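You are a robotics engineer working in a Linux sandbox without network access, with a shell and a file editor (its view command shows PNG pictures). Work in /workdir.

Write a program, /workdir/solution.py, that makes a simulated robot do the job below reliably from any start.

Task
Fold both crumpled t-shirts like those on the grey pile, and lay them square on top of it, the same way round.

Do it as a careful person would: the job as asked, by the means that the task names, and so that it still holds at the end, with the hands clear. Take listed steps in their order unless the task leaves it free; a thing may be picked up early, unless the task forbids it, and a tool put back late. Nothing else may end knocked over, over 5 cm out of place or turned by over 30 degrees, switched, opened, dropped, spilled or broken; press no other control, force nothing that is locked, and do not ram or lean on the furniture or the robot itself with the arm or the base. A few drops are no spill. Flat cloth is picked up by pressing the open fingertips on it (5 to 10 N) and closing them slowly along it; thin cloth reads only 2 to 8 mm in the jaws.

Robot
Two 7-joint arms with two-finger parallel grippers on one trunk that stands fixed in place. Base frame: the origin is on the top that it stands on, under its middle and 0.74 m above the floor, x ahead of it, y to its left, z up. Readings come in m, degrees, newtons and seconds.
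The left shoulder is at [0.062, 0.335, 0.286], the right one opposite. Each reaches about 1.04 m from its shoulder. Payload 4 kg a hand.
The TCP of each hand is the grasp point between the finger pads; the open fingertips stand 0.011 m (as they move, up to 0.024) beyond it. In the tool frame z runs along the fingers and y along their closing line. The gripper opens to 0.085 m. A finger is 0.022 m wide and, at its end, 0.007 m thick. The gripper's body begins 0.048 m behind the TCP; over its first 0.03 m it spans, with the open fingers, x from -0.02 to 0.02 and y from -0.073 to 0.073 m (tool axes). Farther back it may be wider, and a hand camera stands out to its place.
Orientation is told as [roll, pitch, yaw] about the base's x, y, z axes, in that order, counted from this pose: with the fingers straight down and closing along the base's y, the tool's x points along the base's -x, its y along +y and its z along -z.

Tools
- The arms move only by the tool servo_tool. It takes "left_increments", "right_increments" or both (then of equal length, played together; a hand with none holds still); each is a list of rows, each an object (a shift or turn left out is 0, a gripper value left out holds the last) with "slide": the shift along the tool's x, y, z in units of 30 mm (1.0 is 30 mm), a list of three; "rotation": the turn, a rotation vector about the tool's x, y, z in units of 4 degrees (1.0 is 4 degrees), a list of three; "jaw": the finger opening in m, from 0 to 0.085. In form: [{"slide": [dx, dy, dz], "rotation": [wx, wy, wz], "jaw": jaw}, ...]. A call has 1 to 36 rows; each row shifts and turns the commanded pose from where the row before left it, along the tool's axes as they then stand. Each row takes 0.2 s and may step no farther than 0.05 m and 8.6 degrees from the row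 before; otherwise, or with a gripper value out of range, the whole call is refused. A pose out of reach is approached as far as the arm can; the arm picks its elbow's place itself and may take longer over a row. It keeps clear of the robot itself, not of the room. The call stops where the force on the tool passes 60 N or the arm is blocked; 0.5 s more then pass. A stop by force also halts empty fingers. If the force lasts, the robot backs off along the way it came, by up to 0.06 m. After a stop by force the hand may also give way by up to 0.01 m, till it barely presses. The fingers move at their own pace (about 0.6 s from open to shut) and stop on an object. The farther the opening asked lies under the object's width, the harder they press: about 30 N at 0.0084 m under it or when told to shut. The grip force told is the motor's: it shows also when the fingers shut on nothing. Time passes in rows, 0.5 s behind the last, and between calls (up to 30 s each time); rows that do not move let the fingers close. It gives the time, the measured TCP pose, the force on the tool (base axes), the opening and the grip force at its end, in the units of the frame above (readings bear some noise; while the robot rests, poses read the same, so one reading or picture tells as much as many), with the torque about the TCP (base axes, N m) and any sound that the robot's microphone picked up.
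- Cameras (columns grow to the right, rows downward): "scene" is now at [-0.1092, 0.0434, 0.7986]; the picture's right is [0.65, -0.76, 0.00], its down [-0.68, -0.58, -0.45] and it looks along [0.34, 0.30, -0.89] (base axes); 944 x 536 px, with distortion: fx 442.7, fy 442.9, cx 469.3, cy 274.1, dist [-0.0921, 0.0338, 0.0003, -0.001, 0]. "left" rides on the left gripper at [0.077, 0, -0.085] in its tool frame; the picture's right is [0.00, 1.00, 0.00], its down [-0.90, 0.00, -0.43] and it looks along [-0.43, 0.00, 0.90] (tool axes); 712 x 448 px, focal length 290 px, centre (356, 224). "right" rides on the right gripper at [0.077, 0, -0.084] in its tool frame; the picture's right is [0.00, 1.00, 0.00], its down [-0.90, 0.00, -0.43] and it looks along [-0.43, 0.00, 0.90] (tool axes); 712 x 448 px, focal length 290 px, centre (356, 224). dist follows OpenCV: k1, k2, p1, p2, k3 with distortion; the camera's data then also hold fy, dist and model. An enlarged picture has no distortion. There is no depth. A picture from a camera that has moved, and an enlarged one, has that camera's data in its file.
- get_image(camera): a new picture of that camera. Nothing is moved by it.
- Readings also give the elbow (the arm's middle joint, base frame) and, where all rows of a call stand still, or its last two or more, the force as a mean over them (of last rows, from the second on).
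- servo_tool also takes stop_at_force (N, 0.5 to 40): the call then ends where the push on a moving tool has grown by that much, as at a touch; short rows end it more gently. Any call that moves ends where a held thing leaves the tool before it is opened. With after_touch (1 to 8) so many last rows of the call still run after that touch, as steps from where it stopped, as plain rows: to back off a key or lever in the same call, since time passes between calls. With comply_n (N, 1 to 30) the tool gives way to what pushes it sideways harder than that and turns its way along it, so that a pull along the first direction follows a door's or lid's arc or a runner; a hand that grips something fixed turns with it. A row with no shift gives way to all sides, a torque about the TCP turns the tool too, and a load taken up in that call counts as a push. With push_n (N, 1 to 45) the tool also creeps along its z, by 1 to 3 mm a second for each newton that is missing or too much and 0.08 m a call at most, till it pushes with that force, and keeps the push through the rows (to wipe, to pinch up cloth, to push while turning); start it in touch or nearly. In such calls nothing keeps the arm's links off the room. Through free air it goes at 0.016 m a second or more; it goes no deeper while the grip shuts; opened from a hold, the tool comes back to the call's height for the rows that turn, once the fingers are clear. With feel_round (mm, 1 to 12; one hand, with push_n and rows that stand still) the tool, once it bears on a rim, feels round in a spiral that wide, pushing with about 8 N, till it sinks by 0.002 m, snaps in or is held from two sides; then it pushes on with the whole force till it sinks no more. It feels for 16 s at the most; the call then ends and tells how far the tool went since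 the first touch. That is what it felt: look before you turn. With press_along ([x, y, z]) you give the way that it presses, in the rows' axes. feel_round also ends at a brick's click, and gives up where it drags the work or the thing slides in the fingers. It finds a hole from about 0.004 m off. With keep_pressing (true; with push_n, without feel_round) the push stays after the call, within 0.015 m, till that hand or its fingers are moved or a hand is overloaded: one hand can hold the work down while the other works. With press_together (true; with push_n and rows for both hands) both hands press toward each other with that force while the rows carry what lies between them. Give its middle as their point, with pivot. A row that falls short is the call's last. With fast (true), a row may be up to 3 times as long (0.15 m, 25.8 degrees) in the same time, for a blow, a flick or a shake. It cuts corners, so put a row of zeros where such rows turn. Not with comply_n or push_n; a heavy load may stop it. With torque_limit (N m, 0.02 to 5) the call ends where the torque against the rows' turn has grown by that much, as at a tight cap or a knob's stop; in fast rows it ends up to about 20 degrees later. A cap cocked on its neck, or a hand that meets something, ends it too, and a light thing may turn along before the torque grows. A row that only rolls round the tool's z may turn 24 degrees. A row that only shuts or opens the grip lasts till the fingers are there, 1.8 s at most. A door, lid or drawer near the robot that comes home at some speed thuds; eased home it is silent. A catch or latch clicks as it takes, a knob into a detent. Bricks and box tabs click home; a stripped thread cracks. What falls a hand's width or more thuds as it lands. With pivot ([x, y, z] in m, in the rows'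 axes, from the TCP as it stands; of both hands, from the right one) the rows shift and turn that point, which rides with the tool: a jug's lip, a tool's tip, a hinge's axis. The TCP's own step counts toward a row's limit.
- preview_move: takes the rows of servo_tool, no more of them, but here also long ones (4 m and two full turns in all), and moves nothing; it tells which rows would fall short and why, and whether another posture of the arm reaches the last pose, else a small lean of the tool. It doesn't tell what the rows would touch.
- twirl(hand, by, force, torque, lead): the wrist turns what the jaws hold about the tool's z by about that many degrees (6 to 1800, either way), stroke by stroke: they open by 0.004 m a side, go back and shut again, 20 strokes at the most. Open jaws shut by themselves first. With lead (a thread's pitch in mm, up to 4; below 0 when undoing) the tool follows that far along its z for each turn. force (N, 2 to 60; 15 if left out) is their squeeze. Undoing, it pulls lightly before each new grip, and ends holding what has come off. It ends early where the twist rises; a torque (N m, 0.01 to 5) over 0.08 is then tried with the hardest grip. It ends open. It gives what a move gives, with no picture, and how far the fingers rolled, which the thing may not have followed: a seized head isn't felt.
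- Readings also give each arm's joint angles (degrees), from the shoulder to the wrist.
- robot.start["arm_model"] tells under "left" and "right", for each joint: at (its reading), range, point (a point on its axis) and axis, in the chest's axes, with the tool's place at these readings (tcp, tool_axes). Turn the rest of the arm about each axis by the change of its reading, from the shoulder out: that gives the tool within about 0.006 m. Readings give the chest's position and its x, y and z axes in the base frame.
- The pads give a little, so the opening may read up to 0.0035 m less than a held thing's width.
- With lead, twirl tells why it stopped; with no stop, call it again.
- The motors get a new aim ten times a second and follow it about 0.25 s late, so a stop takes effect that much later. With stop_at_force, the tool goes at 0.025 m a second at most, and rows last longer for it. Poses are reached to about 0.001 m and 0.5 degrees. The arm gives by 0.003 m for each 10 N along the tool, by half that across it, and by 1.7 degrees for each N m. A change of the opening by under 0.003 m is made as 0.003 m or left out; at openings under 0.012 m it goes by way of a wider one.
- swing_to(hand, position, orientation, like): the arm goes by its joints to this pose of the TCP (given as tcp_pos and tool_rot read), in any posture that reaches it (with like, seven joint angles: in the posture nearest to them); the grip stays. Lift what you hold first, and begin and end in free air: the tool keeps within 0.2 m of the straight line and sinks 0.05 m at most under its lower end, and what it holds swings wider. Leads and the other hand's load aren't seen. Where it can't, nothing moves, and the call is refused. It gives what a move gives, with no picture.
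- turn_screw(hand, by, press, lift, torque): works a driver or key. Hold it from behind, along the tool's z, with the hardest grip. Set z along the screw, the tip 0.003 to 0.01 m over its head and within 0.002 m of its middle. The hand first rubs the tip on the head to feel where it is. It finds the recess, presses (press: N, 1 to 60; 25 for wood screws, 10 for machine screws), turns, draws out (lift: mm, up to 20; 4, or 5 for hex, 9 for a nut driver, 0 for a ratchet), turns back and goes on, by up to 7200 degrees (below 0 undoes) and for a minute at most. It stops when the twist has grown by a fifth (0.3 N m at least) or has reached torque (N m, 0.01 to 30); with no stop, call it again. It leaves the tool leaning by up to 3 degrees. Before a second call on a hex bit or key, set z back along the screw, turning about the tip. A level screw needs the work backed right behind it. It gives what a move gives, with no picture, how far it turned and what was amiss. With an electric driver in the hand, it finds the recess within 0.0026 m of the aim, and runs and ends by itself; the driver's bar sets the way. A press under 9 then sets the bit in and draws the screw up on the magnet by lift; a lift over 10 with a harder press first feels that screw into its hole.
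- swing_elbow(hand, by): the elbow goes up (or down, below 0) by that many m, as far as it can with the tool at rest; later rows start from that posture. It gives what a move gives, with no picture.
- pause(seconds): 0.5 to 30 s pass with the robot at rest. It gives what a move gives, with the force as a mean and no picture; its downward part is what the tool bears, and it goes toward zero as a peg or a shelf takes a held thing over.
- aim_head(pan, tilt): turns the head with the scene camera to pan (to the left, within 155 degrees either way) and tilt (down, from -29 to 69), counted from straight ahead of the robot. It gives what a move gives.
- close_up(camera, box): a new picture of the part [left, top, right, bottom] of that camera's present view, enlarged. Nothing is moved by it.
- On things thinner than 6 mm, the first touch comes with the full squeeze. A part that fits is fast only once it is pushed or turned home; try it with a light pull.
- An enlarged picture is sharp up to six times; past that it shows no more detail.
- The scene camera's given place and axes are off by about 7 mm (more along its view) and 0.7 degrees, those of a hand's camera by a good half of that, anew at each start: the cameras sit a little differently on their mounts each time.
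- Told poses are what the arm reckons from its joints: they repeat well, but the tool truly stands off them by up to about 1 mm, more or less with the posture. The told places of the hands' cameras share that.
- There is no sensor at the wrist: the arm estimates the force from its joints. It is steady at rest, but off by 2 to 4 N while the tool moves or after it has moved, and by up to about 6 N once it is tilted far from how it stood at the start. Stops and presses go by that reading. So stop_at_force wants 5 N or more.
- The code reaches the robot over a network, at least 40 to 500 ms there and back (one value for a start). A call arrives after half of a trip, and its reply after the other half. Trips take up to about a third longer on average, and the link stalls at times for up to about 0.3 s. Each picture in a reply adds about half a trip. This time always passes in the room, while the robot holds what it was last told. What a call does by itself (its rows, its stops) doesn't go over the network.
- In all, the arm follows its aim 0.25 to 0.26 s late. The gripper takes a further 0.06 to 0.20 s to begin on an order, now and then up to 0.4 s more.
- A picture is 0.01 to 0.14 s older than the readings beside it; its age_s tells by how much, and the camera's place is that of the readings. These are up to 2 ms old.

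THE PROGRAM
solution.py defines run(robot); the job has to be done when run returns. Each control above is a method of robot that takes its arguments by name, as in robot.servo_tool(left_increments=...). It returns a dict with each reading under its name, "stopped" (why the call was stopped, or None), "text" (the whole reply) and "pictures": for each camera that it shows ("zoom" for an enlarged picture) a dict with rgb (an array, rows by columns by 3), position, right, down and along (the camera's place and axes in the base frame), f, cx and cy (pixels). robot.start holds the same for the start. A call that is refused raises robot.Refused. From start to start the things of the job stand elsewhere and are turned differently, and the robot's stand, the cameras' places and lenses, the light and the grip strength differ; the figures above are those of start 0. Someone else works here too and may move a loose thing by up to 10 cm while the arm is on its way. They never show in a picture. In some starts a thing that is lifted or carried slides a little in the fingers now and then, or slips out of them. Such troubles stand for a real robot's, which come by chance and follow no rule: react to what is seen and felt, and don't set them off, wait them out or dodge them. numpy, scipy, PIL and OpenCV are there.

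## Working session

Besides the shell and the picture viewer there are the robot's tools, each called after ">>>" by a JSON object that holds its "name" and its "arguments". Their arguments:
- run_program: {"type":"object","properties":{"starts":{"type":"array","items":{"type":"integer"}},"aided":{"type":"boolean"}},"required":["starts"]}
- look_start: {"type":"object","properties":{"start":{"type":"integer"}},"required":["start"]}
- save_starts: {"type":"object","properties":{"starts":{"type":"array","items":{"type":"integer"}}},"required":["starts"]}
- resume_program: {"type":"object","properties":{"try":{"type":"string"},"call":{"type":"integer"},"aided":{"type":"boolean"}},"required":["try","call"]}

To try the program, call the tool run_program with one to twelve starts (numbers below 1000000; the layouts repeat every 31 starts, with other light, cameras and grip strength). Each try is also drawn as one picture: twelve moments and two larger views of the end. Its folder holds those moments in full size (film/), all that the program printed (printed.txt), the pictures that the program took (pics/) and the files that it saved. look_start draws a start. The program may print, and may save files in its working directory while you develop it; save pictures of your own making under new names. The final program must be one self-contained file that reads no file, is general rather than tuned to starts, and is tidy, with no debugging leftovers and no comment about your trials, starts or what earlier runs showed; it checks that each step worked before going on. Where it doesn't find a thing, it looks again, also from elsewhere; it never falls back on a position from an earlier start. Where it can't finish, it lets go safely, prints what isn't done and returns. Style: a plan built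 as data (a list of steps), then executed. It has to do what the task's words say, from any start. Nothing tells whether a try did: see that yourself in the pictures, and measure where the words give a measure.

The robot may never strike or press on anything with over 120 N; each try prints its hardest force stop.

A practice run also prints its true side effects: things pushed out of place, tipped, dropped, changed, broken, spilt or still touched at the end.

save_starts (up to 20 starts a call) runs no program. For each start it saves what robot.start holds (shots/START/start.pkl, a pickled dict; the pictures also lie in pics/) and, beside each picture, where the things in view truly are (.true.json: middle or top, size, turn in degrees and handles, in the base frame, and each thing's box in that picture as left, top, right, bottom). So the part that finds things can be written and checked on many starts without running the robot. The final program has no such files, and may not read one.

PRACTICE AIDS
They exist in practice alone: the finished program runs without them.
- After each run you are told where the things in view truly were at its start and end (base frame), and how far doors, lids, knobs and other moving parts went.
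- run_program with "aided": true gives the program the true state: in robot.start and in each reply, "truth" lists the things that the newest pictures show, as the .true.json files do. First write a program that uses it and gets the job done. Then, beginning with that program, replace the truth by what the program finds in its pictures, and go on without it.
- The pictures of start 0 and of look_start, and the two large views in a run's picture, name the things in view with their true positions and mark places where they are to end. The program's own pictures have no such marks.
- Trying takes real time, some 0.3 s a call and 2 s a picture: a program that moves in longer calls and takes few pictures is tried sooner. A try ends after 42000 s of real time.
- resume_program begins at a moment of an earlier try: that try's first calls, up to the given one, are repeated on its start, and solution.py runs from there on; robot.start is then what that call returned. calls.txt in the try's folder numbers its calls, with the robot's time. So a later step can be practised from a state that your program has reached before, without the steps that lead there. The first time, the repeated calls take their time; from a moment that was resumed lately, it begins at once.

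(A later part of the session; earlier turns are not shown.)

```bash
cd /workdir && cat src/25_shirt.py src/30_moves.py
```

```text
# ------------------------------------------------------------------ the shirt's pattern

@dataclass
class Frame:
    """Axes on a garment: 'along' runs toward its collar and 'across' to the left of that."""
    origin: np.ndarray
    collar: float

    @property
    def along(self):
        return heading(self.collar)

    @property
    def across(self):
        return left_of(self.along)

    def place(self, local):
        return self.origin + np.asarray(local) @ [self.along, self.across]

    def local(self, points):
        return (points - self.origin) @ np.transpose([self.along, self.across])

    def carrying(self, local):
        return Frame(self.place(local.origin), self.collar + local.collar)


def mirrored(half):
    half = np.array(half, float)
    return np.vstack([half * [1, -1], half[::-1]])


def filled(polygon, step=0.03):
    """Points on and within a polygon."""
    points = grid(polygon.min(0), polygon.max(0), step)
    inside = [cv2.pointPolygonTest(np.float32(polygon), point.tolist(), False) > 0 for point in points]
    return np.vstack([resampled(polygon, step), points[inside]])


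# A flat t-shirt, counted from the middle of its hem.
HALF_BODY, ARMPIT, STRIPE, LENGTH = 0.157, 0.25, 0.262, 0.418
PATTERN = mirrored([(0, HALF_BODY), (ARMPIT, HALF_BODY), (0.255, 0.19), (0.32, 0.215), (0.4, 0.065), (LENGTH, 0.05)])
# Where the sides are folded under: narrower than the result, since the folds ease while it hangs.
FOLD_AT_HEM, FOLD_AT_SHOULDER = 0.084, 0.081
TUCKED_LEVELS = np.arange(0.05, 0.34, 0.02)
# Where the tucked shirt is taken to be doubled, and how far behind the pile's middle the fingers then end.
WAIST, WAIST_SPREAD, FOLD_BEHIND_MIDDLE = 0.189, 0.042, 0.09
TOLERANCE, STICKING_OUT = 0.025, 0.015  # what is allowed in a folded shirt


class Sighting:
    """A garment as it lies in a chart."""

    def __init__(self, chart, patch, table):
        self.chart, self.patch, self.table = chart, patch, table
        self.outline = chart.outline(patch)
        self.middle = chart.places[patch].mean(0)
        self.hidden = chart.sample(ndimage.binary_dilation(~chart.seen, iterations=3), self.outline) > 0.5

    def covers(self, points):
        return self.chart.sample(self.patch, points) > 0.5

    def extent(self, start, direction):
        """How far the cloth reaches from a point on it."""
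        steps = np.arange(0, 0.5, 0.001)
        return steps[np.argmin(self.covers(start + steps[:, None] * direction))]

    def on_print(self, points):
        return self.chart.sample(self.patch & (self.chart.stripe | (self.chart.light > -0.38)), points) > 0.5

    def shows_print(self):
        return (self.chart.stripe & self.patch).sum() * self.chart.cell ** 2 > 0.0001

    def stripe(self):
        """A frame on the print's yellow stripe, if all of it shows; the collar may lie either way."""
        for patch in self.chart.patches(self.chart.stripe & self.patch, 0.001)[:1]:
            points = self.chart.places[patch]
            variances, axes = np.linalg.eigh(np.cov(points.T))
            if np.sqrt(12 * variances[1]) > 0.1:
                return Frame(points.mean(0), bearing(axes[:, 0]))
        return None

    def body(self):
        """The frame of a shirt that lies face up at its full length, else None."""
        frame = self.stripe()
        if frame is None:
            return None
        above, below = (self.extent(frame.origin, side * frame.along) for side in (1, -1))
        if above > below:
            frame, above, below = Frame(frame.origin, frame.collar + 180), below, above
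        if not (0.115 < above < 0.17 and STRIPE - 0.04 < below < STRIPE + 0.03):
            return None
        body, offsets = Frame(frame.place((-STRIPE, 0)), frame.collar), []
        for side in (-1, 1):
            half = np.median(self.half_widths(body, side, (0.06, 0.08, 0.1)))
            if half > 0.04 and not self.overhangs(body, side, [0.08]).all():
                offsets.append(side * (half - (HALF_BODY if half > 0.122 else FOLD_AT_HEM)))
        frame.collar -= np.degrees(np.mean(offsets or 0) / (STRIPE - 0.08))
        return Frame(frame.place((-STRIPE, 0)), frame.collar)

    def half_widths(self, body, side, levels):
        return np.array([self.extent(body.place((level, 0)), side * body.across) for level in levels])

    def overhangs(self, body, side, levels):
        """At which of those levels that side of the body reaches the table's edge."""
        return self.table.margin(body.place(np.c_[levels, side * self.half_widths(body, side, levels)])) < 0.003

    def is_open(self, body, side):
        """Whether that side of the body lies spread out, up to its shoulder."""
        levels = (0.06, 0.13, 0.2)
        lacking = HALF_BODY - self.half_widths(body, side, levels)
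        return (((np.abs(lacking) < 0.025) | self.overhangs(body, side, levels) & (lacking > 0)).all()
                and self.extent(body.place((STRIPE, side * FOLD_AT_SHOULDER)), body.along) > 0.125)

    def is_tucked(self, body, side):
        """Whether that side of the body is folded under, with nothing sticking out."""
        widths = self.half_widths(body, side, TUCKED_LEVELS)
        return 0.055 < widths.min() and widths.max() < 0.11

    def strip(self, body):
        """The frame along the middle between the two tucked sides."""
        left, right = (self.half_widths(body, side, TUCKED_LEVELS) for side in (1, -1))
        slope, offset = np.polyfit(TUCKED_LEVELS, (left - right) / 2, 1)
        return body.carrying(Frame((0, offset), np.degrees(slope)))

    def fills(self, body):
        """Whether the cloth covers the body of a shirt in that frame, as far as it lies on the table."""
        points = body.place(filled(mirrored([(0, 0.14), (0.33, 0.14)]), 0.01))
        return self.covers(points[self.table.margin(points) > 0]).mean() > 0.88

    def fold_grips(self, body, side):
        """Where to take a flat shirt to tuck a side under: near the hem and near the shoulder."""
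        hem = STRIPE - self.extent(body.place((STRIPE, side * 0.05)), -body.along)
        return body.place([(hem + 0.035, side * FOLD_AT_HEM), (0.35, side * FOLD_AT_SHOULDER)])

    def packet(self):
        """The frame on the stripe of a folded shirt, with the corners of its outline in that frame."""
        frame = self.stripe()
        if frame is None:
            raise Setback("the print of the folded shirt does not show")
        if frame.local(self.middle)[0] < 0:
            frame.collar += 180
        local = frame.local(self.outline)
        return frame, local.min(0), local.max(0)

    def flaw_on(self, pile, shape, tints_below):
        """What is amiss with a folded shirt on a pile of that shape and those tints, if anything."""
        stripe, local, half = self.stripe(), pile.local(self.outline), shape.max(0)
        low, high = local.min(0), local.max(0)
        if stripe is None or pile.local(stripe.origin)[0] > 0 or abs(pile.local(stripe.origin)[1]) > TOLERANCE:
            return "does not show its front in the middle"
        below = ndimage.binary_opening(np.any([self.chart.cloth(tint) for tint in tints_below], 0), iterations=3)
        below = pile.local(self.chart.places[below & (self.table.margin(self.chart.places) > 0)])
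        beyond = np.maximum(below - high, low - below).max(1)
        if (np.abs([high - half, low + half, high - low - 2 * half]).max() > TOLERANCE
                or ((TOLERANCE < beyond) & (beyond < TOLERANCE + 0.01)).sum() * self.chart.cell ** 2 > 0.0003):
            return "does not match the pile's edges"
        sides = np.array([self.half_widths(pile, side, np.arange(-0.09, 0.075, 0.01)) for side in (-1, 1)])
        if (sides.max(1) - np.median(sides, 1)).max() > STICKING_OUT:
            return "sticks out at a side"
        filling = cv2.contourArea(np.float32(local)) / np.prod(high - low)
        if filling < 0.77 or abs(wrap(stripe.collar - pile.collar, 180)) > 10:
            return "does not lie square"
        return None

    def hem(self, held):
        """The frame on the edge across from the two points held, with its half width, if it is as wide as a hem."""
        frame = self.frame_from(held)
        for turn in (0, -7, 7, -14, 14):
            along, across = Frame(frame.origin, frame.collar + turn).local(self.outline).T
            widths = [np.ptp(across[along > along.max() - depth]) for depth in (0.045, 0.08, 0.105)]
            if 0.28 < widths[0] and widths[-1] < min(0.335, widths[0] + 0.025):
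                along[along < along.max() - 0.07] = -np.inf
                corners = self.outline[[np.argmax(along + side * across) for side in (-1, 1)]]
                return self.frame_from(corners), norm(corners[1] - corners[0]) / 2
        return None

    def tips(self, held=None):
        """Points just within the outline's tips, the farthest first: from the middle, or from where it was held."""
        distance = norm(self.outline - self.middle)
        peaks = np.flatnonzero(distance == ndimage.maximum_filter1d(distance, 25, mode="wrap"))
        cloth = self.chart.places[self.patch]
        tips = [cloth[norm(cloth - self.outline[i]) < 0.028].mean(0) for i in peaks[np.argsort(-distance[peaks])]]
        if held is not None and len(held) == 1:
            tips.sort(key=lambda tip: -norm(tip - held[0]))
        elif held is not None:
            tips.sort(key=lambda tip: -abs((tip - held[0]) @ left_of(held[1] - held[0])))
        return [tip for tip in tips if self.table.margin(tip) > 0.015] or [self.middle]

    def tips_near(self, points):
        tips = np.array(self.tips())
        return tips[norm(tips[:, None] - points).argmin(0)]

    def end_pairs(self, held=None):
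        """The two tips farthest apart or, after two were held, the tip farthest aside with each of those."""
        tips = self.tips(held)
        if held is None or len(held) == 1:
            pairs = [max(itertools.product(tips, repeat=2), key=lambda pair: norm(pair[1] - pair[0]))]
        else:
            pairs = [(tips[0], end) for end in self.tips_near(held)]
        pairs.sort(key=lambda pair: -norm(pair[1] - pair[0]))
        return [np.array(pair) for pair in pairs if norm(pair[1] - pair[0]) > 0.34]

    def frame_from(self, ends):
        """The frame on the line between two points, looking toward the cloth."""
        frame = Frame(ends.mean(0), bearing(ends[1] - ends[0]) - 90)
        return Frame(frame.origin, frame.collar + 180 * (frame.local(self.middle)[0] < 0))

    def inner_cloth(self):
        """Points well within the cloth and the table."""
        cloth = self.chart.places[ndimage.distance_transform_edt(self.patch) * self.chart.cell > 0.016]
        return np.vstack([cloth[self.table.margin(cloth) > 0.018], self.middle])

    def sleeves(self, body, half_span):
        """Where to take a flat shirt by its sleeves."""
        cloth = self.inner_cloth()
        return cloth[norm(cloth[:, None] - body.place(mirrored([(0.315, half_span)]))).argmin(0)]


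# ------------------------------------------------------------------ paths for the hands

PRESSED, HOVER, HAUL_HEIGHT, TRAIL_LENGTH = -0.0015, 0.16, 0.6, 0.5
HUB = np.array([0.38, 0.0])
HEM_BITE, HEM_INSET = 0.013, 0.026


def with_hover(keys):
    """Adds the places in free air from which a path begins and at which it ends."""
    first, last = (key.moved(HOVER * UP, level=0, firm=0, speed=0.2) for key in (keys[0], keys[-1]))
    return [first] + keys + [last]


def clear_of_arms(point):
    """The point, moved outward as far as two hands need to pass the nearer arm's stand."""
    base = min((SHOULDER[hand][:2] for hand in HANDS), key=lambda base: norm(point - base))
    return base + unit(point - base) * max(norm(point - base), 0.22)


def pair_ways(grips, closings, stages):
    """Ways for two hands to take cloth at two points and carry it through stages.

    A stage is (middle of the grips, how far they have turned or None for a turn at ease, height, speed).
    """
    middle, half, line = np.mean(grips, 0), norm(grips[1] - grips[0]) / 2, bearing(grips[1] - grips[0])
    for hands, at_ease in ((("right", "left"), 90), (("left", "right"), -90)):
        between = (wrap(line - at_ease) + wrap(line + stages[-1][1] - at_ease)) / 4
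        poses = [np.array([*place, at_ease + (between if turn is None else wrap(line + turn - at_ease)), z, speed])
                 for place, turn, z, speed in [(middle, 0, PRESSED, 0.2)] + stages]
        if max(abs(pose[2] - at_ease) for pose in poses) > 125:
            continue
        dense = poses[:1]
        for start, end in zip(poses, poses[1:]):
            count = int(abs(end[2] - start[2]) // 30) + 1
            dense += [np.r_[clear_of_arms(pose[:2]), pose[2:4], end[4]]
                      for pose in np.linspace(start, end, count + 1)[1:-1]] + [end]
        yield {hand: with_hover([Key(at(pose[:2] + side * half * heading(pose[2]), pose[3]),
                                     closing + pose[2] - dense[0][2], 1.0 if i == 0 else 0.3 * (pose[3] < 0.02), pose[4])
                                 for i, pose in enumerate(dense)]) for hand, side, closing in zip(hands, (-1, 1), closings)}


def lay_ways(held, grips, goal, descent, splay):
    """Lifts cloth by its edge (frame 'held') till it hangs free, and trails it out into 'goal'.

    The descent is rows of (distance before the end, height, speed); the closing lines point inward by the splay.
    """
    middle, top = np.mean(grips, 0), descent[0][1]
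    stages = [(0.6 * middle + 0.4 * HUB, 0, 0.22, 0.25), (HUB, None, top, 0.25)]
    stages += [(goal.place(held.local(middle) + (before, 0)), goal.collar - held.collar, z, speed)
               for before, z, speed in descent]
    return pair_ways(grips, held.collar - splay * np.sign(held.local(grips)[:, 1]), stages)


def hem_ways(held, half, goal):
    """Hangs a shirt by the corners of its hem and lays it flat."""
    descent = [(0.425, 0.478, 0.22), (0.425, 0.438, 0.04), (0.355, 0.378, 0.15), (0.107, 0.11, 0.22),
               (0.027, 0.03, 0.15), (0, 0.008, 0.1)]
    return lay_ways(held, held.place(mirrored([(HEM_BITE, half - HEM_INSET)])), goal, descent, 90)


def hanging_length(grips):
    """How far a shirt can hang below two points on its shoulders or sleeves."""
    return np.interp(norm(grips[1] - grips[0]), (0.28, 0.39, 0.47), (0.39, 0.34, 0.29))


def ends_ways(held, grips, goal, run):
    """Hangs a shirt by two ends and drags what hangs lowest out straight; what the run has no room for piles up."""
    length = hanging_length(grips)
    before, height = excess(run + 0.045 - length), np.interp(length - run, (0.045, 0.12, 0.2), (0.11, 0.2, 0.27))
    landing = before + 1.3 * (length - height) + 0.03
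    descent = [(landing + 0.05, length + 0.08, 0.22), (landing, length + 0.03, 0.1), (before, height, 0.22),
               (0, 0.008, 0.15)]
    return [paths for splay in (0, 90) for paths in lay_ways(held, grips, goal, descent, splay)]


def tuck_ways(grips, outward, twist, height=0.14):
    """Lifts a shirt along a fold line till its side hangs, and lays it back over that side."""
    stages = [(np.mean(grips, 0) - outward * inward, 0, z, speed) for inward, z, speed in (
        (0.35 * height, 0.7 * height, 0.15), (height, height + 0.015, 0.15), (0.93 * height, 0.78 * height, 0.12),
        (0.53 * height, 0.32 * height, 0.12), (0.03, 0.025, 0.1), (0.002, 0.013, 0.06))]
    return pair_ways(grips, [bearing(outward) + twist] * 2, stages)


def stack_ways(body, pile, top, shy):
    """Lifts a tucked shirt across its middle and lays it, doubled, on the pile with the hem half under.

    The hands lean apart, which arches the fold and keeps the hanging sides from spreading.
    Where room is short, they stay shy of the pile's collar end by that much.
    """
    grips, drop = body.place(mirrored([(WAIST, WAIST_SPREAD)])), LENGTH - WAIST - 0.02
    stages = [(grips.mean(0), 0, 0.12, 0.15), (grips.mean(0), 0, top + drop + 0.06, 0.2)]
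    for before, z, speed in ((drop + 0.02, drop + 0.06, 0.15), (drop + 0.02, drop + 0.02, 0.05),
                             (drop - 0.02, drop - 0.035, 0.12), (0.06, 0.045, 0.12), (0, 0.02, 0.06)):
        along = before - FOLD_BEHIND_MIDDLE - shy * (0.4 + 0.6 * before / drop)
        stages.append((pile.place((along, 0)), pile.collar - body.collar, top + z, speed))
    for paths in pair_ways(grips, [body.collar] * 2, stages):
        yield {hand: [key.moved(0.006 * (i > 1) * unit(key.tip - paths[other(hand)][i].tip), arch=44)
                      for i, key in enumerate(keys)] for hand, keys in paths.items()}


def haul_route(hand, start, trail, berth):
    """Points from start to a trail's far end, as high as the arm is at ease, round the front of its stand."""
    base, end = SHOULDER[hand][:2], trail.place((TRAIL_LENGTH + 0.08, 0))
    first, last = bearing(start - base), bearing(end - base)
    corners = [start, *(base + berth * heading(np.linspace(first, last, 5 if abs(last - first) > 110 else 2)[1:-1])), end]
    points = np.vstack([start] + [np.linspace(a, b, int(norm(b - a) // 0.16) + 2)[1:]
                                  for a, b in zip(corners, corners[1:])]) - base
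    radii = np.maximum(norm(points), berth)
    return np.c_[base + unit(points) * radii[:, None],
                 np.interp(radii, (0.2, 0.31, 0.55, 0.8), (0.3, HAUL_HEIGHT, HAUL_HEIGHT, 0.38))]


def trail_keys(hand, start, route, trail):
    """From a key on, lifts cloth till it hangs free, lands its low end and trails the rest out."""
    base = SHOULDER[hand][:2]
    tips = [at((start.tip + route[0]) / 2, max(0.25, start.tip[2])), *route, at(route[-1], min(0.52, route[-1, 2])),
            at(trail.place((0.1, 0)), 0.06), at(trail.origin, 0.012)]
    return [Key(tip, start.closing + 0.7 * (bearing(tip[:2] - base) - bearing(start.tip[:2] - base)),
                0.3 * (tip[2] < 0.02), 0.24) for tip in tips]


def haul_ways(hand, grip, closing, route, trail):
    start = Key(grip + PRESSED * UP, closing, 1.0)
    yield {hand: with_hover([start] + trail_keys(hand, start, route, trail))}


def tow_ways(start, end, top):
    """Rests the open fingertips on the pile and slides it along."""
    for hand in HANDS:
        out = (start + end) / 2 - SHOULDER[hand][:2]
        for lean in (-48, -42, -36, -30, -15, 0, 15, 30):
            keys = [Key(at(spot, top), bearing(out) - 90, speed=0.06, lean=lean * unit(out), firm=3)
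                    for spot in (start, end)]
            yield {hand: with_hover(keys)}


def push_ways(start, end, inward, height):
    """Pushes the pile on its side with the open fingertips, the hand leaning away from it."""
    keys = [Key(at(spot, height), bearing(inward) + 90, 0.25, 0.08, -30 * inward, 0.2)
            for spot in np.linspace(start, end, 3)]
    return ({hand: with_hover([keys[0].moved(at(-0.045 * inward, 0))] + keys + [keys[-1].moved(at(-0.045 * inward, 0))])}
            for hand in HANDS)
```

```bash
cd /workdir && cat src/35_eyes.py src/40_places.py
```

```text
# ------------------------------------------------------------------ looking

CAMERA_ON_HAND = np.array([0.077, 0, -0.108])
# Turns the hand so that what it pointed at lies in the middle of what the fingers leave free of the picture.
AIM_CAMERA = Rotation.from_euler("y", 10.4, degrees=True).as_matrix()
ROLLS = np.arange(0, 360, 20)


@dataclass(eq=False)
class Garment:
    """A shirt or the pile, as last seen and handled."""
    name: str
    tint: np.ndarray
    middle: np.ndarray
    height: float
    footprint: np.ndarray = None
    let_go_at: np.ndarray = None
    doubted_at: np.ndarray = None     # where it lay when it last seemed to have been moved
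    pile_under_print: Frame = None    # where the pile stands, counted from this garment's print on its top
    moves: list = field(default_factory=list)
    tucked: list = field(default_factory=list)
    misses: int = 0


class Eyes:
    """Finds the table and the garments with the head's and the hands' cameras."""

    def __init__(self, arms):
        self.arms, self.table = arms, None
        self.offsets = {camera: np.zeros(3) for camera in ("scene", *HANDS)}  # from their told places

    def view(self, camera):
        picture = self.arms.call("get_image", camera=camera)["pictures"][camera]
        return View(picture, camera, self.arms, self.table, self.offsets[camera])

    def sweep_head(self):
        for pan in (120, -120, -50, 50, 0):
            self.arms.call("aim_head", pan=pan, tilt=69 if abs(pan) > 90 else 62)
            yield self.view("scene").chart((0, 0), 1.5, 0.005)

    def sweep_hands(self, spots):
        for spot in spots:
            if self.table.margin(spot) > 0:
                yield self.look_down(at(spot, 0), 0.6).chart(spot, 0.7, 0.005)

    def look_round(self):
        """Looks with the head, then with the hands where the arms hide the table; gives what each look shows."""
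        for sweep in (self.sweep_head(), self.sweep_hands([(0.25, 0.62), (0.25, -0.62), (0.55, 0.35)]),
                      self.sweep_hands([(0.25, 0), (-0.15, 0.65), (-0.15, -0.65), (0.65, 0.65)]), self.sweep_head()):
            charts = list(sweep)
            self.table = self.table or find_table(charts)
            yield sorted((thing for chart in charts for thing in find_things(chart, self.table)),
                         key=lambda thing: -thing[2])

    def gazes(self, hand, target, distance):
        """A hand's poses with its camera aimed down at the target, by lean and roll: costs, fingertips, axes."""
        leans = np.vstack([np.zeros((1, 2))] + [tilt * heading(np.arange(0, 360, 30)) for tilt in (8, 16, 26, 38)])
        leans = np.repeat(leans[:, None], len(ROLLS), 1)
        gaze = tool_axes(ROLLS, leans)
        axes = gaze @ AIM_CAMERA
        tips = target - distance * gaze[..., 2] - axes @ CAMERA_ON_HAND
        near, joints, _ = strain(hand, tips, axes, Room(self.table.walls, parked_balls(other(hand))))
        return 3 * (near ** 2).sum(-1) + (norm(leans) / 12) ** 2 + (joints[..., 6] / 120) ** 4, tips, axes

    def view_from(self, hand, tip, axes):
        """The view from a hand's camera in that pose, if the arm gets there."""
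        self.arms.park(other(hand))
        self.arms.set_jaws([hand], WIDE_OPEN)
        if self.arms.swing(hand, tip, axes) or self.arms.park(hand) and self.arms.swing(hand, tip, axes):
            return self.view(hand)
        return None

    def look_down(self, target, distance):
        """A view from a hand's camera, as nearly from straight above the target as an arm can get."""
        options = []
        for hand in HANDS:
            costs, tips, axes = self.gazes(hand, target, distance)
            options += [(costs[i], hand, tips[i], axes[i]) for i in sorted(np.ndindex(costs.shape), key=costs.item)[:3]]
        views = (self.view_from(*pose) for _, *pose in sorted(options, key=first))
        return next(filter(None, views), None) or self.view("scene")

    def calibrate(self, hand, garment):
        """Finds how far a hand's camera sits off: rolled half round, it has to see a garment at the same place."""
        costs, tips, axes = self.gazes(hand, at(garment.middle, 0), 0.52)
        half = len(ROLLS) // 2
        lean, roll = np.unravel_index((costs + np.roll(costs, half, 1)).argmin(), costs.shape)
        middles = []
        for i in (roll, roll - half, roll):
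            view = self.view_from(hand, tips[lean, i], axes[lean, i])
            sighting = view and self.find_in(view.chart(garment.middle, 0.3, 0.002), garment)
            if sighting is None:
                return
            middles.append(sighting.middle)
        if norm(middles[2] - middles[0]) > 0.003:
            raise Setback(f"{garment.name} has been moved")
        self.offsets[hand] += view.axes @ at(middles[1] - middles[2], 0) / 2

    def find_in(self, chart, garment):
        cloth = np.uint8(chart.cloth(garment.tint) & (self.table.margin(chart.places) > -0.03))
        cloth = cv2.morphologyEx(cloth, cv2.MORPH_OPEN, np.ones((3, 3)))
        cloth = cv2.morphologyEx(cloth, cv2.MORPH_CLOSE, cv2.getStructuringElement(cv2.MORPH_ELLIPSE, (11, 11)))
        return next((Sighting(chart, patch, self.table) for patch in chart.patches(cloth)), None)

    def sight_from_above(self, garment, distance):
        """Looks down at a garment, and once more toward any part of it that is out of sight."""
        view = self.look_down(at(garment.middle, 0), distance)
        self.table.refine(view.chart(garment.middle, 0.5, 0.004))
        chart = view.chart(garment.middle, 0.5, 0.002, garment.height)
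        sighting = self.find_in(chart, garment)
        if sighting is not None and sighting.hidden.sum() > 3:
            view = self.look_down(at((sighting.middle + 2 * sighting.outline[sighting.hidden].mean(0)) / 3, 0), distance)
            chart.fill_from(view.chart(garment.middle, 0.5, 0.002, garment.height))
            sighting = self.find_in(chart, garment)
        return sighting

    def sight(self, garment, distance=0.6):
        """How a garment lies now; where it is no longer at its place, it is looked for all round."""
        sighting, rounds = self.sight_from_above(garment, distance), self.look_round()
        while sighting is None:
            things = next(rounds, None)
            if things is None:
                raise Setback(f"{garment.name} is nowhere to be seen")
            for _, garment.middle, _ in [thing for thing in things if same_colour(thing[0], garment.tint)][:2]:
                sighting = sighting or self.sight_from_above(garment, distance)
        garment.middle, garment.footprint = sighting.middle, filled(sighting.outline)
        return sighting

    def still_there(self, hand, garment, sighting):
        """Whether the cloth under a hovering hand lies as it was sighted."""
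        below = self.arms.tip(hand)[:2]
        chart = self.view(hand).chart(below, 0.45, 0.003, garment.height, sighting.covers)
        before, now = sighting.covers(chart.places), chart.cloth(garment.tint)
        gone = ndimage.binary_erosion(before & ~now & chart.seen, iterations=5) & ~sighting.on_print(chart.places)
        come = ndimage.binary_erosion(now & ~before, iterations=8)
        return not (gone | come)[(norm(chart.places - below) < 0.1) & (self.table.margin(chart.places) > 0)].any()


def same_colour(tint, other_tint):
    if tint is None or other_tint is None:
        return tint is other_tint
    return unit(tint) @ unit(other_tint) > 0.7


# ------------------------------------------------------------------ where things go on the table

STANDS, STAND_RADIUS = np.array([[0, 0], SHOULDER["left"][:2], SHOULDER["right"][:2]]), 0.048
BETWEEN_HANDS = np.array([0.3, 0.0])
FLAT_SHIRT = filled(PATTERN)
TUCKED_SHIRT = filled(mirrored([(0.035, FOLD_AT_HEM), (0.35, FOLD_AT_SHOULDER)]))
TRAIL = filled(mirrored([(0, 0.02), (0.15, 0.1), (0.35, 0.1), (TRAIL_LENGTH, 0.03)]))


def stand_clearance(points):
    return norm(points[:, None] - STANDS).min() - STAND_RADIUS


def shortfall(clearance, wanted, least):
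    """The cost of a clearance: nothing where it is as wanted, 4 at the least that will do."""
    return np.inf if clearance < least else (2 * excess(wanted - clearance) / (wanted - least)) ** 2


class Site:
    """The table with what lies on it, to tell where else there is room."""

    def __init__(self, table, things=(), reserved=()):
        """Things are (footprint, height); reserved are footprints that are to stay free."""
        footprints = [footprint for footprint, _ in things]
        self.table, self.room = table, Room(table.walls)
        self.things = cKDTree(np.vstack(footprints)) if things else None
        self.taken = cKDTree(np.vstack([*footprints, *reserved])) if things else None
        for thing in things:
            self.room = self.room.plus(balls_round(*thing))

    def crowding(self, points, overhang=0.0, berth=0.008):
        """The cost of laying something on those points, by the table's edges, the robot's stands and the things."""
        cost = (shortfall(self.table.margin(points).min(), 0.03, -overhang)
                + shortfall(stand_clearance(points), 0.04, berth))
        if self.taken and cost < np.inf:
            cost += shortfall(self.taken.query(points)[0].min(), 0.07, 0.02)
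        return cost

    def hauls(self, hand, grip, trails):
        """Routes to the trails as (cost, route, trail): cloth should hang over the table and brush nothing."""
        for (cost, trail), berth in itertools.product(trails[:200], (0.21, 0.31)):
            route = haul_route(hand, grip, trail, berth)
            below = route[1:, :2]
            cost += (shortfall(self.table.margin(below).min(), 0.06, -0.1) + shortfall(norm(below).min(), 0.2, 0.08)
                     + shortfall(-norm(np.vstack([below, trail.origin]) - SHOULDER[hand][:2]).max(), -0.6, -0.9)
                     + shortfall(-norm(grip - SHOULDER[hand][:2]), -0.65, -0.95)
                     + shortfall(route[:, 2].max(), HAUL_HEIGHT, 0.45) + shortfall(route[-1, 2], 0.52, 0.36))
            if self.things and (self.things.query(below)[0] < 0.08)[route[1:, 2] < HAUL_HEIGHT - 0.02].any():
                cost += 30
            yield cost, route, trail


def balls_round(footprint, height):
    """Balls that wrap a low thing."""
    middle = footprint.mean(0)
    rim = footprint[((footprint - middle) @ heading(np.arange(0, 360, 45)).T).argmax(0)]
    return np.c_[rim - 0.06 * unit(rim - middle), np.tile((height - 0.05, 0.05), (len(rim), 1))]


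def tuck_fits(body, side, grips, site):
    for twist, margin, cost in ((0, 0.014, 0), (90, 0.002, 12)):
        if site.table.margin(grips).min() > margin:
            if fits := feasible_fits(tuck_ways(grips, side * body.across, twist), site.room, cost):
                return fits
    return []


def stack_fits(body, pile, top, table, shyest=0.024):
    for shy in np.arange(0, shyest + 0.001, 0.012):
        if fits := feasible_fits(stack_ways(body, pile, top, shy), Room(table.walls), 1000 * shy):
            return fits
    return []


def ease(fits):
    """The cost of the best of some fits, more where the cloth has to lie just so for it."""
    return min((fit.cost + 40 * excess(fit.worst - 0.7) for fit in fits), default=np.inf)


def work_poses(site, collars):
    """Poses in which both hands can lay a shirt flat and tuck its sides, as (cost, cost of laying it so, frame)."""
    def cramped(body):
        tucked = body.place(TUCKED_SHIRT)
        return (site.crowding(body.place(FLAT_SHIRT), 0.2, -0.02) + shortfall(site.table.margin(tucked).min(), 0.05, 0.004)
                + shortfall(stand_clearance(tucked), 0.13, 0.07) + (norm(tucked.mean(0) - HUB) / 0.2) ** 2)

    bodies = [min((Frame((x, y) - LENGTH / 2 * heading(collar), collar) for x in np.arange(0.2, 0.42, 0.005)), key=cramped)
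              for collar, y in itertools.product(collars, np.arange(-0.24, 0.25, 0.03))]
    for body in sorted(bodies, key=lambda body: cramped(body) + collars[body.collar])[:60]:
        cost = cramped(body)
        for side in (-1, 1):
            grips = body.place([(0.035, side * FOLD_AT_HEM), (0.35, side * FOLD_AT_SHOULDER)])
            cost += cost < np.inf and ease(tuck_fits(body, side, grips, site)) / 2
        if cost < np.inf and (fits := feasible_fits(hem_ways(body, HALF_BODY, body), site.room)):
            yield cost, ease(fits) / 2, body


def stacking_place(table, home, shape, top):
    """Where the pile is to stand for both hands to reach it, and the poses of a flat shirt that go with that."""
    site, (front, along) = Site(table), table.normals[:2]

    def stacking(body, pile):
        return ease(stack_fits(body, pile, top, table, 0.012))

    def at_hub(collar):
        return Frame(HUB - WAIST * heading(collar), collar)

    turning = {collar: stacking(at_hub(collar), Frame(HUB + 0.35 * along, home.collar)) for collar in range(0, 360, 15)}
    easy = min(turning, key=turning.get)
    farthest = min(HUB @ along + 0.55, home.origin @ along + 0.05)
    piles = [Frame(front * (table.offsets[0] - inside) + along * (farthest - nearer), home.collar)
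             for inside in (0.095, 0.05, 0.07, 0.13, 0.18) for nearer in np.arange(0, 0.2, 0.025)]
    poses = list(work_poses(Site(table, [(piles[0].place(shape), top)]), turning))
    options = []
    for pile in [home] + piles:
        outline = cKDTree(pile.place(shape))
        beside = [(cost + shortfall(outline.query(body.place(FLAT_SHIRT))[0].min(), 0.09, 0.025), lay, body)
                  for cost, lay, body in poses]
        beside = sorted((pose for pose in beside if pose[0] < np.inf),
                        key=lambda pose: pose[0] + pose[1] + turning[pose[2].collar])
        cost = site.crowding(pile.place(shape), 0.07) + 4 * (pile is not home) + 5 * norm(pile.origin - home.origin)
        if beside and cost < np.inf:
            costs = ([cost + lay for cost, lay, _ in beside] + [25] * 3)[:4]
            options.append((cost + (costs[0] + np.mean(costs) + stacking(at_hub(easy), pile)) / 2, pile, beside[:10]))
    for _, pile, beside in sorted(options, key=first)[:8]:
        beside = [(cost + stacking(body, pile) / 2, body) for cost, _, body in beside]
        least = min(map(first, beside))
        if least < np.inf:
            return pile, [(cost - least, body) for cost, body in beside if cost < np.inf]
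    raise Setback("there is no room to fold a shirt within reach of both hands")


def unfolding_poses(site, length):
    """Where to trail out a shirt that hangs by two ends: (cost, frame on the held line, length there is room for)."""
    for run, collar in itertools.product(np.linspace(length, 0.19, 4), range(-120, 121, 15)):
        shape = filled(mirrored([(0, 0.215), (0.06, 0.215), (0.1, HALF_BODY), (run + 0.015, HALF_BODY)]))
        goals = [Frame(middle - run / 2 * heading(collar), collar) for middle in grid((0.17, -0.26), (0.42, 0.3), 0.0125)]
        costs = np.array([site.crowding(goal.place(shape)) + (norm(goal.place((run / 2, 0)) - HUB) / 0.2) ** 2
                          + shortfall(goal.origin[0], 0.16, 0.07) for goal in goals])
        origins = np.array([goal.origin for goal in goals])
        for _ in range(2):
            cost, goal = costs.min() + 30 * (length - run), goals[costs.argmin()]
            costs[norm(origins - goal.origin) < 0.05] = np.inf
            yield cost, goal, run


def trail_poses(site, middles, step, preference):
    """Where a shirt can be trailed out, as (cost, frame from the hand's end on), the best first."""
    poses = []
    for middle, collar in itertools.product(middles, range(0, 360, step)):
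        frame = Frame(middle - TRAIL_LENGTH / 2 * heading(collar), collar)
        poses.append((site.crowding(frame.place(TRAIL), 0.01) + preference(middle, collar), frame))
    return sorted((pose for pose in poses if pose[0] < np.inf), key=lambda pose: pose[0])


def trails_between_hands(site):
    return trail_poses(site, grid((0.17, -0.24), (0.4, 0.25), 0.04), 15,
                       lambda middle, collar: (norm(middle - BETWEEN_HANDS) / 0.15) ** 2 + (wrap(collar - 90, 180) / 35) ** 2)


def trails_aside(site, start):
    middles = grid((-0.4, -0.96), (0.8, 1), 0.06)
    return trail_poses(site, middles[np.abs(middles[:, 1]) > 0.45], 45,
                       lambda middle, _: ((norm(middle - STANDS[1:]).min() - 0.42) / 0.1) ** 2 + 2 * norm(middle - start))


def next_stop(pile, goal, shape, table, longest):
    """The next place of the pile on its way to a goal, going round the front of the robot's stands."""
    way = goal - pile.origin
    stop = pile.origin + way / np.ceil(norm(way) / longest)
    outline = pile.place(shape) - pile.origin
    least = min(0.02, stand_clearance(outline + pile.origin), stand_clearance(outline + goal)) - 0.002

    def clear(start, end):
        return all(stand_clearance(outline + spot) >= least for spot in np.linspace(start, end, 30))

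    for out in np.arange(0, 0.2, 0.005):
        spot = stop + out * table.normals[0]
        if clear(pile.origin, spot) and clear(spot, goal) and table.margin(spot) > 0.045:
            return spot
    raise Setback("there is no free way for the pile")
```

```bash
cd /workdir && head -c 28000 src/50_job.py
```

```text
# ------------------------------------------------------------------ the job

SHIRT_NAMES = ("the first shirt", "the second shirt")
PILE_TOP, FOLDED_THICKNESS, FLAT_HEIGHT, ROUNDED_EDGE = 0.04, 0.025, 0.005, 0.007
# For each kind of move: how wide the fingers take the cloth, and how far they draw aside in letting it go.
GRIPS = {"haul": (0.035, 0.012), "ends": (0.035, 0.012), "sleeves": (0.035, 0.012), "hem": (0.045, 0.035),
         "tuck": (0.03, 0.012), "stack": (0.055, 0.012)}
MOST_REFOLDS = 2


class Spoilt(Setback):
    """A shirt no longer lies as the next step needs it, and has to be spread anew."""

    def __init__(self, shirt, flaw):
        super().__init__(f"{shirt.name} {flaw}")
        self.shirt = shirt


class Job:
    """The steps of the job, each of which looks first and checks its result."""

    def __init__(self, robot):
        self.arms = Arms(robot)
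        self.eyes = Eyes(self.arms)
        self.shirts, self.stacked, self.in_hand = [], [], None
        self.pile = self.pile_pose = self.pile_shape = None
        self.home = self.stacking_pose = self.work_poses = None

    # -------------------------------------------------------------- finding the things

    def survey(self):
        things = []
        for seen in self.eyes.look_round():
            things += seen
            coloured = [thing for thing in things if thing[0] is not None]
            shirts = coloured[:1] + [thing for thing in coloured if not same_colour(thing[0], coloured[0][0])][:1]
            piles = [thing for thing in things if thing[0] is None]
            if len(shirts) == 2 and piles:
                break
        else:
            raise Setback("the two shirts and the pile are not all to be seen")
        self.pile = Garment("the pile", None, piles[0][1], PILE_TOP)
        shirts.sort(key=lambda thing: norm(thing[1] - self.pile.middle))
        self.shirts = [Garment(name, tint, middle, FLAT_HEIGHT) for name, (tint, middle, _) in zip(SHIRT_NAMES, shirts)]
        for shirt in self.shirts:
            self.eyes.sight(shirt)

    def calibrate(self):
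        for hand in HANDS:
            self.eyes.calibrate(hand, min(self.shirts, key=lambda shirt: norm(shirt.middle - parked_pose(hand)[0][:2])))

    def measure_pile(self):
        print_frame, low, high = self.eyes.sight(self.pile, 0.45).packet()
        self.pile.pile_under_print = Frame((low + high) / 2, 0)
        length, width = (high - low) / 2 + ROUNDED_EDGE
        self.pile_shape = filled(mirrored([(-length, width), (length, width)]))
        self.pile_pose = self.home = print_frame.carrying(self.pile.pile_under_print)

    def choose_places(self):
        self.stacking_pose, self.work_poses = stacking_place(self.eyes.table, self.home, self.pile_shape,
                                                             PILE_TOP + FOLDED_THICKNESS)

    def find_pile(self):
        """Takes the pile's pose from the print of the shirt on its top; gives the sighting."""
        uppermost = ([self.pile] + self.stacked)[-1]
        sighting = self.eyes.sight(uppermost, 0.45)
        self.pile_pose = sighting.packet()[0].carrying(uppermost.pile_under_print)
        return sighting

    @property
    def top(self):
        return PILE_TOP + FOLDED_THICKNESS * len(self.stacked)

    def within_pile(self, points):
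        """How far points lie within the pile's edges."""
        return (self.pile_shape.max(0) - np.abs(self.pile_pose.local(points))).min(-1)

    def site(self, but, reserved=()):
        """The table with all that lies on it, but for one garment."""
        things = [(shirt.footprint, 0.07) for shirt in self.shirts if shirt is not but and shirt not in self.stacked]
        if but is not self.pile:
            things.append((self.pile_pose.place(self.pile_shape), self.top + 0.01))
        return Site(self.eyes.table, things, reserved)

    # -------------------------------------------------------------- handling cloth

    def carry(self, move, shirt, sighting, fits):
        """Pinches the shirt, takes it along the first of the fits that will do, and lets it go."""
        arms, (opening, sweep) = self.arms, GRIPS[move]
        opening += 0.01 * min(shirt.misses, 2)
        shirt.misses += 1
        paths = arms.go_to_start(fits, opening)
        seen_again = shirt.doubted_at is not None and norm(shirt.middle - shirt.doubted_at) < 0.005
        if not (seen_again or all(self.eyes.still_there(hand, shirt, sighting) for hand in paths)):
            shirt.doubted_at = shirt.middle
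            raise Setback(f"{shirt.name} seems to have been moved")
        self.in_hand = shirt
        if not arms.pinch({hand: keys[1] for hand, keys in paths.items()}, opening):
            raise Setback("the fingers did not catch the cloth")
        shirt.middle, shirt.let_go_at = np.mean([keys[i].tip[:2] for keys in paths.values() for i in (-2, -4)], 0), None
        self.put_down(move, {hand: keys[2:] for hand, keys in paths.items()}, sweep)

    def put_down(self, move, paths, sweep):
        """Takes the shirt in hand along the paths and lets go of it before their last key."""
        shirt = self.in_hand
        if len(paths) == 1:
            (hand, keys), = paths.items()
            self.arms.follow({hand: keys[:-4]})
            self.arms.raise_elbow(hand)
            paths = {hand: keys[-4:]}
        self.arms.follow({hand: keys[:-1] for hand, keys in paths.items()})
        self.arms.release({hand: keys[-2] for hand, keys in paths.items()}, shirt.middle, sweep)
        self.in_hand, shirt.misses, shirt.height = None, 0, FLAT_HEIGHT
        shirt.let_go_at = np.array([keys[-2].tip[:2] for keys in paths.values()])
        shirt.moves.append(move)
        self.arms.follow({hand: keys[-1:] for hand, keys in paths.items()})

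    def let_go(self):
        """Frees the hands wherever they are; a shirt that hangs from one is laid on the table first."""
        arms = self.arms
        holding = [hand for hand in HANDS if self.in_hand and arms.holds(hand) and arms.tip(hand)[2] > 0.06][:1]
        empty = [hand for hand in HANDS if hand not in holding]
        arms.set_jaws([hand for hand in empty if arms.opening(hand) < LET_GO], LET_GO)
        arms.follow({hand: [arms.key(hand).moved(excess(HOVER - arms.tip(hand)[2]) * UP)] for hand in HANDS})
        for hand in empty:
            arms.park(hand)
        for hand in holding:
            site, start = self.site(self.in_hand), arms.key(hand)
            hauls = sorted(site.hauls(hand, start.tip[:2], trails_between_hands(site)), key=lambda haul: haul[0])
            fits = [fit_leans({hand: with_hover([start] + trail_keys(hand, start, route, trail))[1:]}, site.room)
                    for _, route, trail in hauls[:10]]
            self.in_hand.middle = BETWEEN_HANDS
            self.put_down("haul", {hand: min(fits, key=lambda fit: fit.cost).paths[hand][1:]}, GRIPS["haul"][1])
        self.in_hand = None

    def haul_fits(self, sighting, tip, site, trails, height=0.0):
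        """Ways to take a shirt by one point and trail it out along one of the trails."""
        closing = bearing(tip - sighting.middle)
        return easiest([(cost + twist / 45, haul_ways(hand, at(tip, height), closing + twist, route, trail))
                        for hand in HANDS for cost, route, trail in site.hauls(hand, tip, trails) for twist in (0, 90)],
                       Room(site.table.walls) if height else site.room, 60)

    def hauls(self, shirt, sighting, tips, site, trails):
        """The fits for hauling a shirt: by each of its tips that lies beside the pile, then from the pile's top."""
        for tip in tips + [sighting.middle]:
            if self.within_pile(tip) < -0.035:
                yield self.haul_fits(sighting, tip, site, trails)
        cloth = sighting.inner_cloth()
        spot = cloth[norm(cloth - self.pile_pose.place((0.05, -0.045))).argmin()]
        if self.within_pile(spot) > 0.015:
            yield self.haul_fits(sighting, spot, site, trails, max(self.top - 0.005 * shirt.misses, PILE_TOP))

    def ends_fits(self, grips, site, facing=None):
        """Ways to hang a shirt by two points and trail it out; the side that looks toward 'facing' comes up."""
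        held = Frame(grips.mean(0), wrap(bearing(grips[1] - grips[0]) + 90, 180) if facing is None else facing)

        def ways(goal, run):
            hem = Frame(goal.place((run - 0.02, 0)), goal.collar + 180)
            if (layings := ends_ways(held, grips, goal, run)) and any(
                    ease(feasible_fits(hem_ways(hem, HALF_BODY, body), site.room)) < 20 for _, body in self.work_poses):
                yield from layings

        return easiest([(cost + (goal.collar / 50) ** 2, ways(goal, run))
                        for cost, goal, run in unfolding_poses(site, hanging_length(grips))], site.room, 60)

    def hem_fits(self, hem, site):
        """Ways to hang a shirt by its hem and lay it flat where it can be folded."""
        return easiest([(cost, hem_ways(*hem, body)) for cost, body in self.work_poses], site.room)

    def make_best_move(self, shirt, sighting, moves):
        """Makes the first of the moves (name, fits) that the arms can make; a later one where that keeps failing."""
        possible = list(itertools.islice((move for move in moves if move[1]), 1 + shirt.misses // 2))
        if not possible:
            raise Setback(f"the arms find no way to take {shirt.name}")
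        move, fits = possible[-1]
        self.carry(move, shirt, sighting, fits)

    # -------------------------------------------------------------- the steps for a shirt

    def make_room(self, index):
        """Takes the shirt that is still to come out of the room that this one and the pile will need."""
        reserved = [min(self.work_poses, key=first)[1].place(FLAT_SHIRT),
                    BETWEEN_HANDS + grid((-0.2, -0.25), (0.2, 0.26), 0.05)]
        reserved += [Frame(spot, self.home.collar).place(self.pile_shape)
                     for spot in np.linspace(self.home.origin, self.stacking_pose.origin, 8)]
        for shirt in self.shirts[index + 1:]:
            for _ in range(4):
                sighting, site = self.eyes.sight(shirt), self.site(shirt, reserved)
                if site.taken.query(shirt.footprint)[0].min() > 0.02:
                    break
                hauls = self.hauls(shirt, sighting, sighting.tips(), site, trails_aside(site, shirt.middle))
                self.make_best_move(shirt, sighting, (("haul", fits) for fits in hauls))
            else:
                raise Setback(f"{shirt.name} is still in the way")

    def ready_to_fold(self, sighting, site):
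        body = sighting.body()
        return (body is not None and all(sighting.is_open(body, side) for side in (-1, 1))
                and all(tuck_fits(body, side, sighting.fold_grips(body, side), site) for side in (-1, 1))
                and stack_fits(body, self.stacking_pose, self.top, site.table, 0.012))

    def spreading_moves(self, shirt, sighting, site):
        """The moves that bring a shirt nearer to lying flat and face up, the most direct first.

        Hauled by one end, a shirt shows another; laid out by two ends, it shows a third, and in the end both
        sleeves. Laid out by those, it shows its hem, and by the hem it lies flat. The sleeves also turn it over.
        """
        done = [None] + shirt.moves
        held = None if done[-1] in ("tuck", "stack") else shirt.let_go_at
        last = None if held is None else done[-1]
        if last == "hem" and sighting.fills(body := sighting.frame_from(held)) and done[-6:].count("sleeves") < 3:
            facing = body.collar + 180 * sighting.shows_print()
            for half_span in (0.2, 0.15, 0.11):
                yield "sleeves", self.ends_fits(sighting.sleeves(body, half_span), site, facing)
        hem = sighting.hem(held) if last in ("ends", "sleeves") else None
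        if hem and site.table.margin(hem[0].place(mirrored([(0, hem[1])]))).min() > 0:
            yield "hem", self.hem_fits(hem, site)
        if done[-3:] != ["ends"] * 3:
            for grips in [sighting.tips_near(held)] if hem else sighting.end_pairs(held):
                yield "ends", self.ends_fits(grips, site)
        for fits in self.hauls(shirt, sighting, sighting.tips(held), site, trails_between_hands(site)):
            yield "haul", fits

    def spread(self, index):
        """Gets a shirt flat and face up between the hands."""
        shirt = self.shirts[index]
        shirt.tucked = []
        for _ in range(16):
            sighting, site = self.eyes.sight(shirt), self.site(shirt)
            if self.ready_to_fold(sighting, site):
                return
            self.make_best_move(shirt, sighting, self.spreading_moves(shirt, sighting, site))
        raise Setback(f"{shirt.name} does not come to lie flat")

    def tuck_sides(self, index):
        """Folds both sides with their sleeves under, first the one farther from the table's edge."""
        shirt = self.shirts[index]
        while True:
            sighting, site = self.eyes.sight(shirt), self.site(shirt)
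            body = sighting.body()
            sides = [side for side in (-1, 1) if side not in shirt.tucked]
            if not (body and all(sighting.is_tucked(body, side) for side in shirt.tucked)):
                raise Spoilt(shirt, "has a side that does not lie as it should")
            if not sides:
                return
            side = min(sides, key=lambda side: side * body.across @ site.table.normals[0])
            fits = tuck_fits(body, side, sighting.fold_grips(body, side), site)
            if not fits or shirt.misses > 2:
                raise Spoilt(shirt, "cannot be folded where it lies")
            self.carry("tuck", shirt, sighting, fits)
            shirt.tucked.append(side)

    def stack(self, index):
        """Doubles a tucked shirt onto the pile."""
        shirt = self.shirts[index]
        sighting = self.eyes.sight(shirt)
        body = sighting.body()
        if body is None or not all(sighting.is_tucked(body, side) for side in (-1, 1)):
            raise Spoilt(shirt, "has come unfolded")
        self.find_pile()
        fits = stack_fits(sighting.strip(body), self.pile_pose, self.top, self.eyes.table)
        if not fits or shirt.misses > 2:
            raise Spoilt(shirt, "cannot be carried from where it lies")
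        self.carry("stack", shirt, sighting, fits)

    def inspect(self, index):
        """Checks the shirt on top of the pile; one that is not neat is folded anew."""
        shirt, pile = self.shirts[index], self.pile_pose
        self.stacked = self.shirts[:index]
        shirt.middle, shirt.height = pile.origin, self.top + 0.015
        sighting = self.eyes.sight(shirt, 0.45)
        if flaw := sighting.flaw_on(pile, self.pile_shape, [below.tint for below in [self.pile] + self.stacked]):
            if shirt.moves.count("stack") <= MOST_REFOLDS or sighting.stripe() is None:
                raise Spoilt(shirt, flaw)
            print(f"Not done well: {shirt.name} {flaw}")
        print_frame = sighting.packet()[0]
        shirt.pile_under_print = Frame(print_frame.local(pile.origin), pile.collar - print_frame.collar)
        self.stacked.append(shirt)

    def take_off(self, index):
        """Takes a shirt that is to be folded anew off the pile, and checks the one that lay under it."""
        shirt = self.shirts[index]
        if shirt.moves[-1:] == ["stack"]:
            sighting, site = self.eyes.sight(shirt), self.site(shirt)
            hauls = self.hauls(shirt, sighting, sighting.tips(), site, trails_between_hands(site))
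            self.make_best_move(shirt, sighting, (("haul", fits) for fits in hauls))
            if index > 0:
                self.inspect(index - 1)

    # -------------------------------------------------------------- the steps for the pile

    def tow_pile(self, stop):
        """Slides the bare pile by its top, pressing firmly enough that the lower shirt comes along."""
        ahead = 0.03 * unit(stop - self.pile_pose.origin)
        ways = tow_ways(self.pile_pose.origin + ahead, stop + ahead, PILE_TOP)
        fits = feasible_fits(ways, self.site(self.pile).room)
        (hand, (_, start, end, above)), = self.arms.go_to_start(fits, 0.06).items()
        self.arms.follow({hand: [start.moved(0.025 * UP, speed=0.2)]})
        self.arms.touch_down(hand, 0.04)
        pressed = (self.arms.tip(hand)[2] - 0.008 - PILE_TOP) * UP
        self.arms.follow({hand: [start.moved(pressed)] * 3 + [end.moved(pressed)] * 2 + [above]})

    def push_pile(self, shift, height=0.005):
        """Pushes the pile by the side of one grey shirt, as nearly by that shift as the fingers keep their hold."""
        square = Frame(np.zeros(2), self.home.collar)
        way = square.local(shift)
        axis = np.abs(way).argmax()
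        way[1 - axis] = np.clip(way[1 - axis], -0.27 * abs(way[axis]), 0.27 * abs(way[axis]))
        inward = np.sign(way[axis]) * (square.along, square.across)[axis]
        start = self.pile_pose.origin - inward * (self.pile_shape[:, axis].max() + 0.006)
        fits = feasible_fits(push_ways(start, start + square.place(way), inward, height), self.site(self.pile).room)
        paths = self.arms.go_to_start(fits, WIDE_OPEN)
        self.arms.follow({hand: keys[1:] for hand, keys in paths.items()})

    def lag(self, sighting):
        """How far the lower grey shirt shows beside the upper one."""
        local = self.pile_pose.local(sighting.outline)
        return self.pile_pose.place(local.min(0) + local.max(0)) - self.pile_pose.origin

    def slide_pile(self, goal):
        """Brings the pile to a place; less exactly where the arms find no way to nudge it."""
        sighting = self.find_pile()
        for _ in range(8):
            lag = self.lag(sighting)
            lagging = not self.stacked and not self.pile.misses and norm(lag) > 0.018
            if not lagging and norm(self.pile_pose.origin - goal.origin) < (0.03 if self.pile.misses else 0.014):
                self.pile.misses = 0
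                return
            self.pile.misses += 1
            stop = next_stop(self.pile_pose, goal.origin, self.pile_shape, self.eyes.table, 0.25)
            if lagging:
                self.push_pile(lag, PILE_TOP - 0.008)
            elif self.stacked:
                self.push_pile(stop - self.pile_pose.origin)
            else:
                self.tow_pile(stop)
            sighting = self.find_pile()
            self.pile.misses = 0
        raise Setback("the pile does not slide to its place")

    def fetch_pile(self):
        """Brings the pile within reach of both hands; where someone else has moved it, its place has moved too."""
        left_at = self.pile_pose.origin
        self.find_pile()
        if not self.pile.misses and norm(self.pile_pose.origin - left_at) > 0.03:
            self.home = Frame(self.home.origin + self.pile_pose.origin - left_at, self.home.collar)
        self.slide_pile(self.stacking_pose)

    def return_pile(self):
        self.slide_pile(self.home)

    def withdraw(self):
        if not all([self.arms.park(hand) for hand in HANDS]):
            raise Setback("the hands are not clear")


@dataclass
class Step:
    title: str
    action: callable
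    arguments: tuple = ()


def make_plan(job):
    plan = [Step("find the shirts and the pile", job.survey),
            Step("calibrate the hands' cameras", job.calibrate),
            Step("measure the pile", job.measure_pile),
            Step("choose where to fold", job.choose_places)]
    for index, name in enumerate(SHIRT_NAMES):
        plan += [Step(f"make room for {name}", job.make_room, (index,)),
                 Step(f"have {name} on the table", job.take_off, (index,)),
                 Step(f"spread {name}", job.spread, (index,)),
                 Step(f"fold the sides of {name} under", job.tuck_sides, (index,)),
                 Step(f"have the pile within reach for {name}", job.fetch_pile),
                 Step(f"lay {name} on the pile", job.stack, (index,)),
                 Step(f"check {name} on the pile", job.inspect, (index,))]
    return plan + [Step("put the pile back in its place", job.return_pile),
                   Step("take the hands away", job.withdraw)]


def execute(plan, job, tries=8):
    """Runs the steps in turn, trying again after a setback; gives the steps that are left undone."""
    index, setbacks = 0, [0] * len(plan)
    while index < len(plan) and setbacks[index] < tries:
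        step = plan[index]
        try:
            step.action(*step.arguments)
            index += 1
        except Setback as setback:
            print(f"Setback in '{step.title}': {setback}")
            setbacks[index] += 1
            if isinstance(setback, Spoilt) and setbacks[index] < tries:
                index = [step.arguments for step in plan].index((job.shirts.index(setback.shirt),))
            for _ in range(tries):
                try:
                    job.let_go()
                    break
                except Setback as further:
                    print(f"Setback in letting go: {further}")
    return plan[index:]


def run(robot):
    job = Job(robot)
    plan = make_plan(job)
    undone = execute(plan[:-2], job)
    undone += execute(plan[-2:], job) if job.home else []
    for step in undone:
        print(f"Not done: {step.title}")
```

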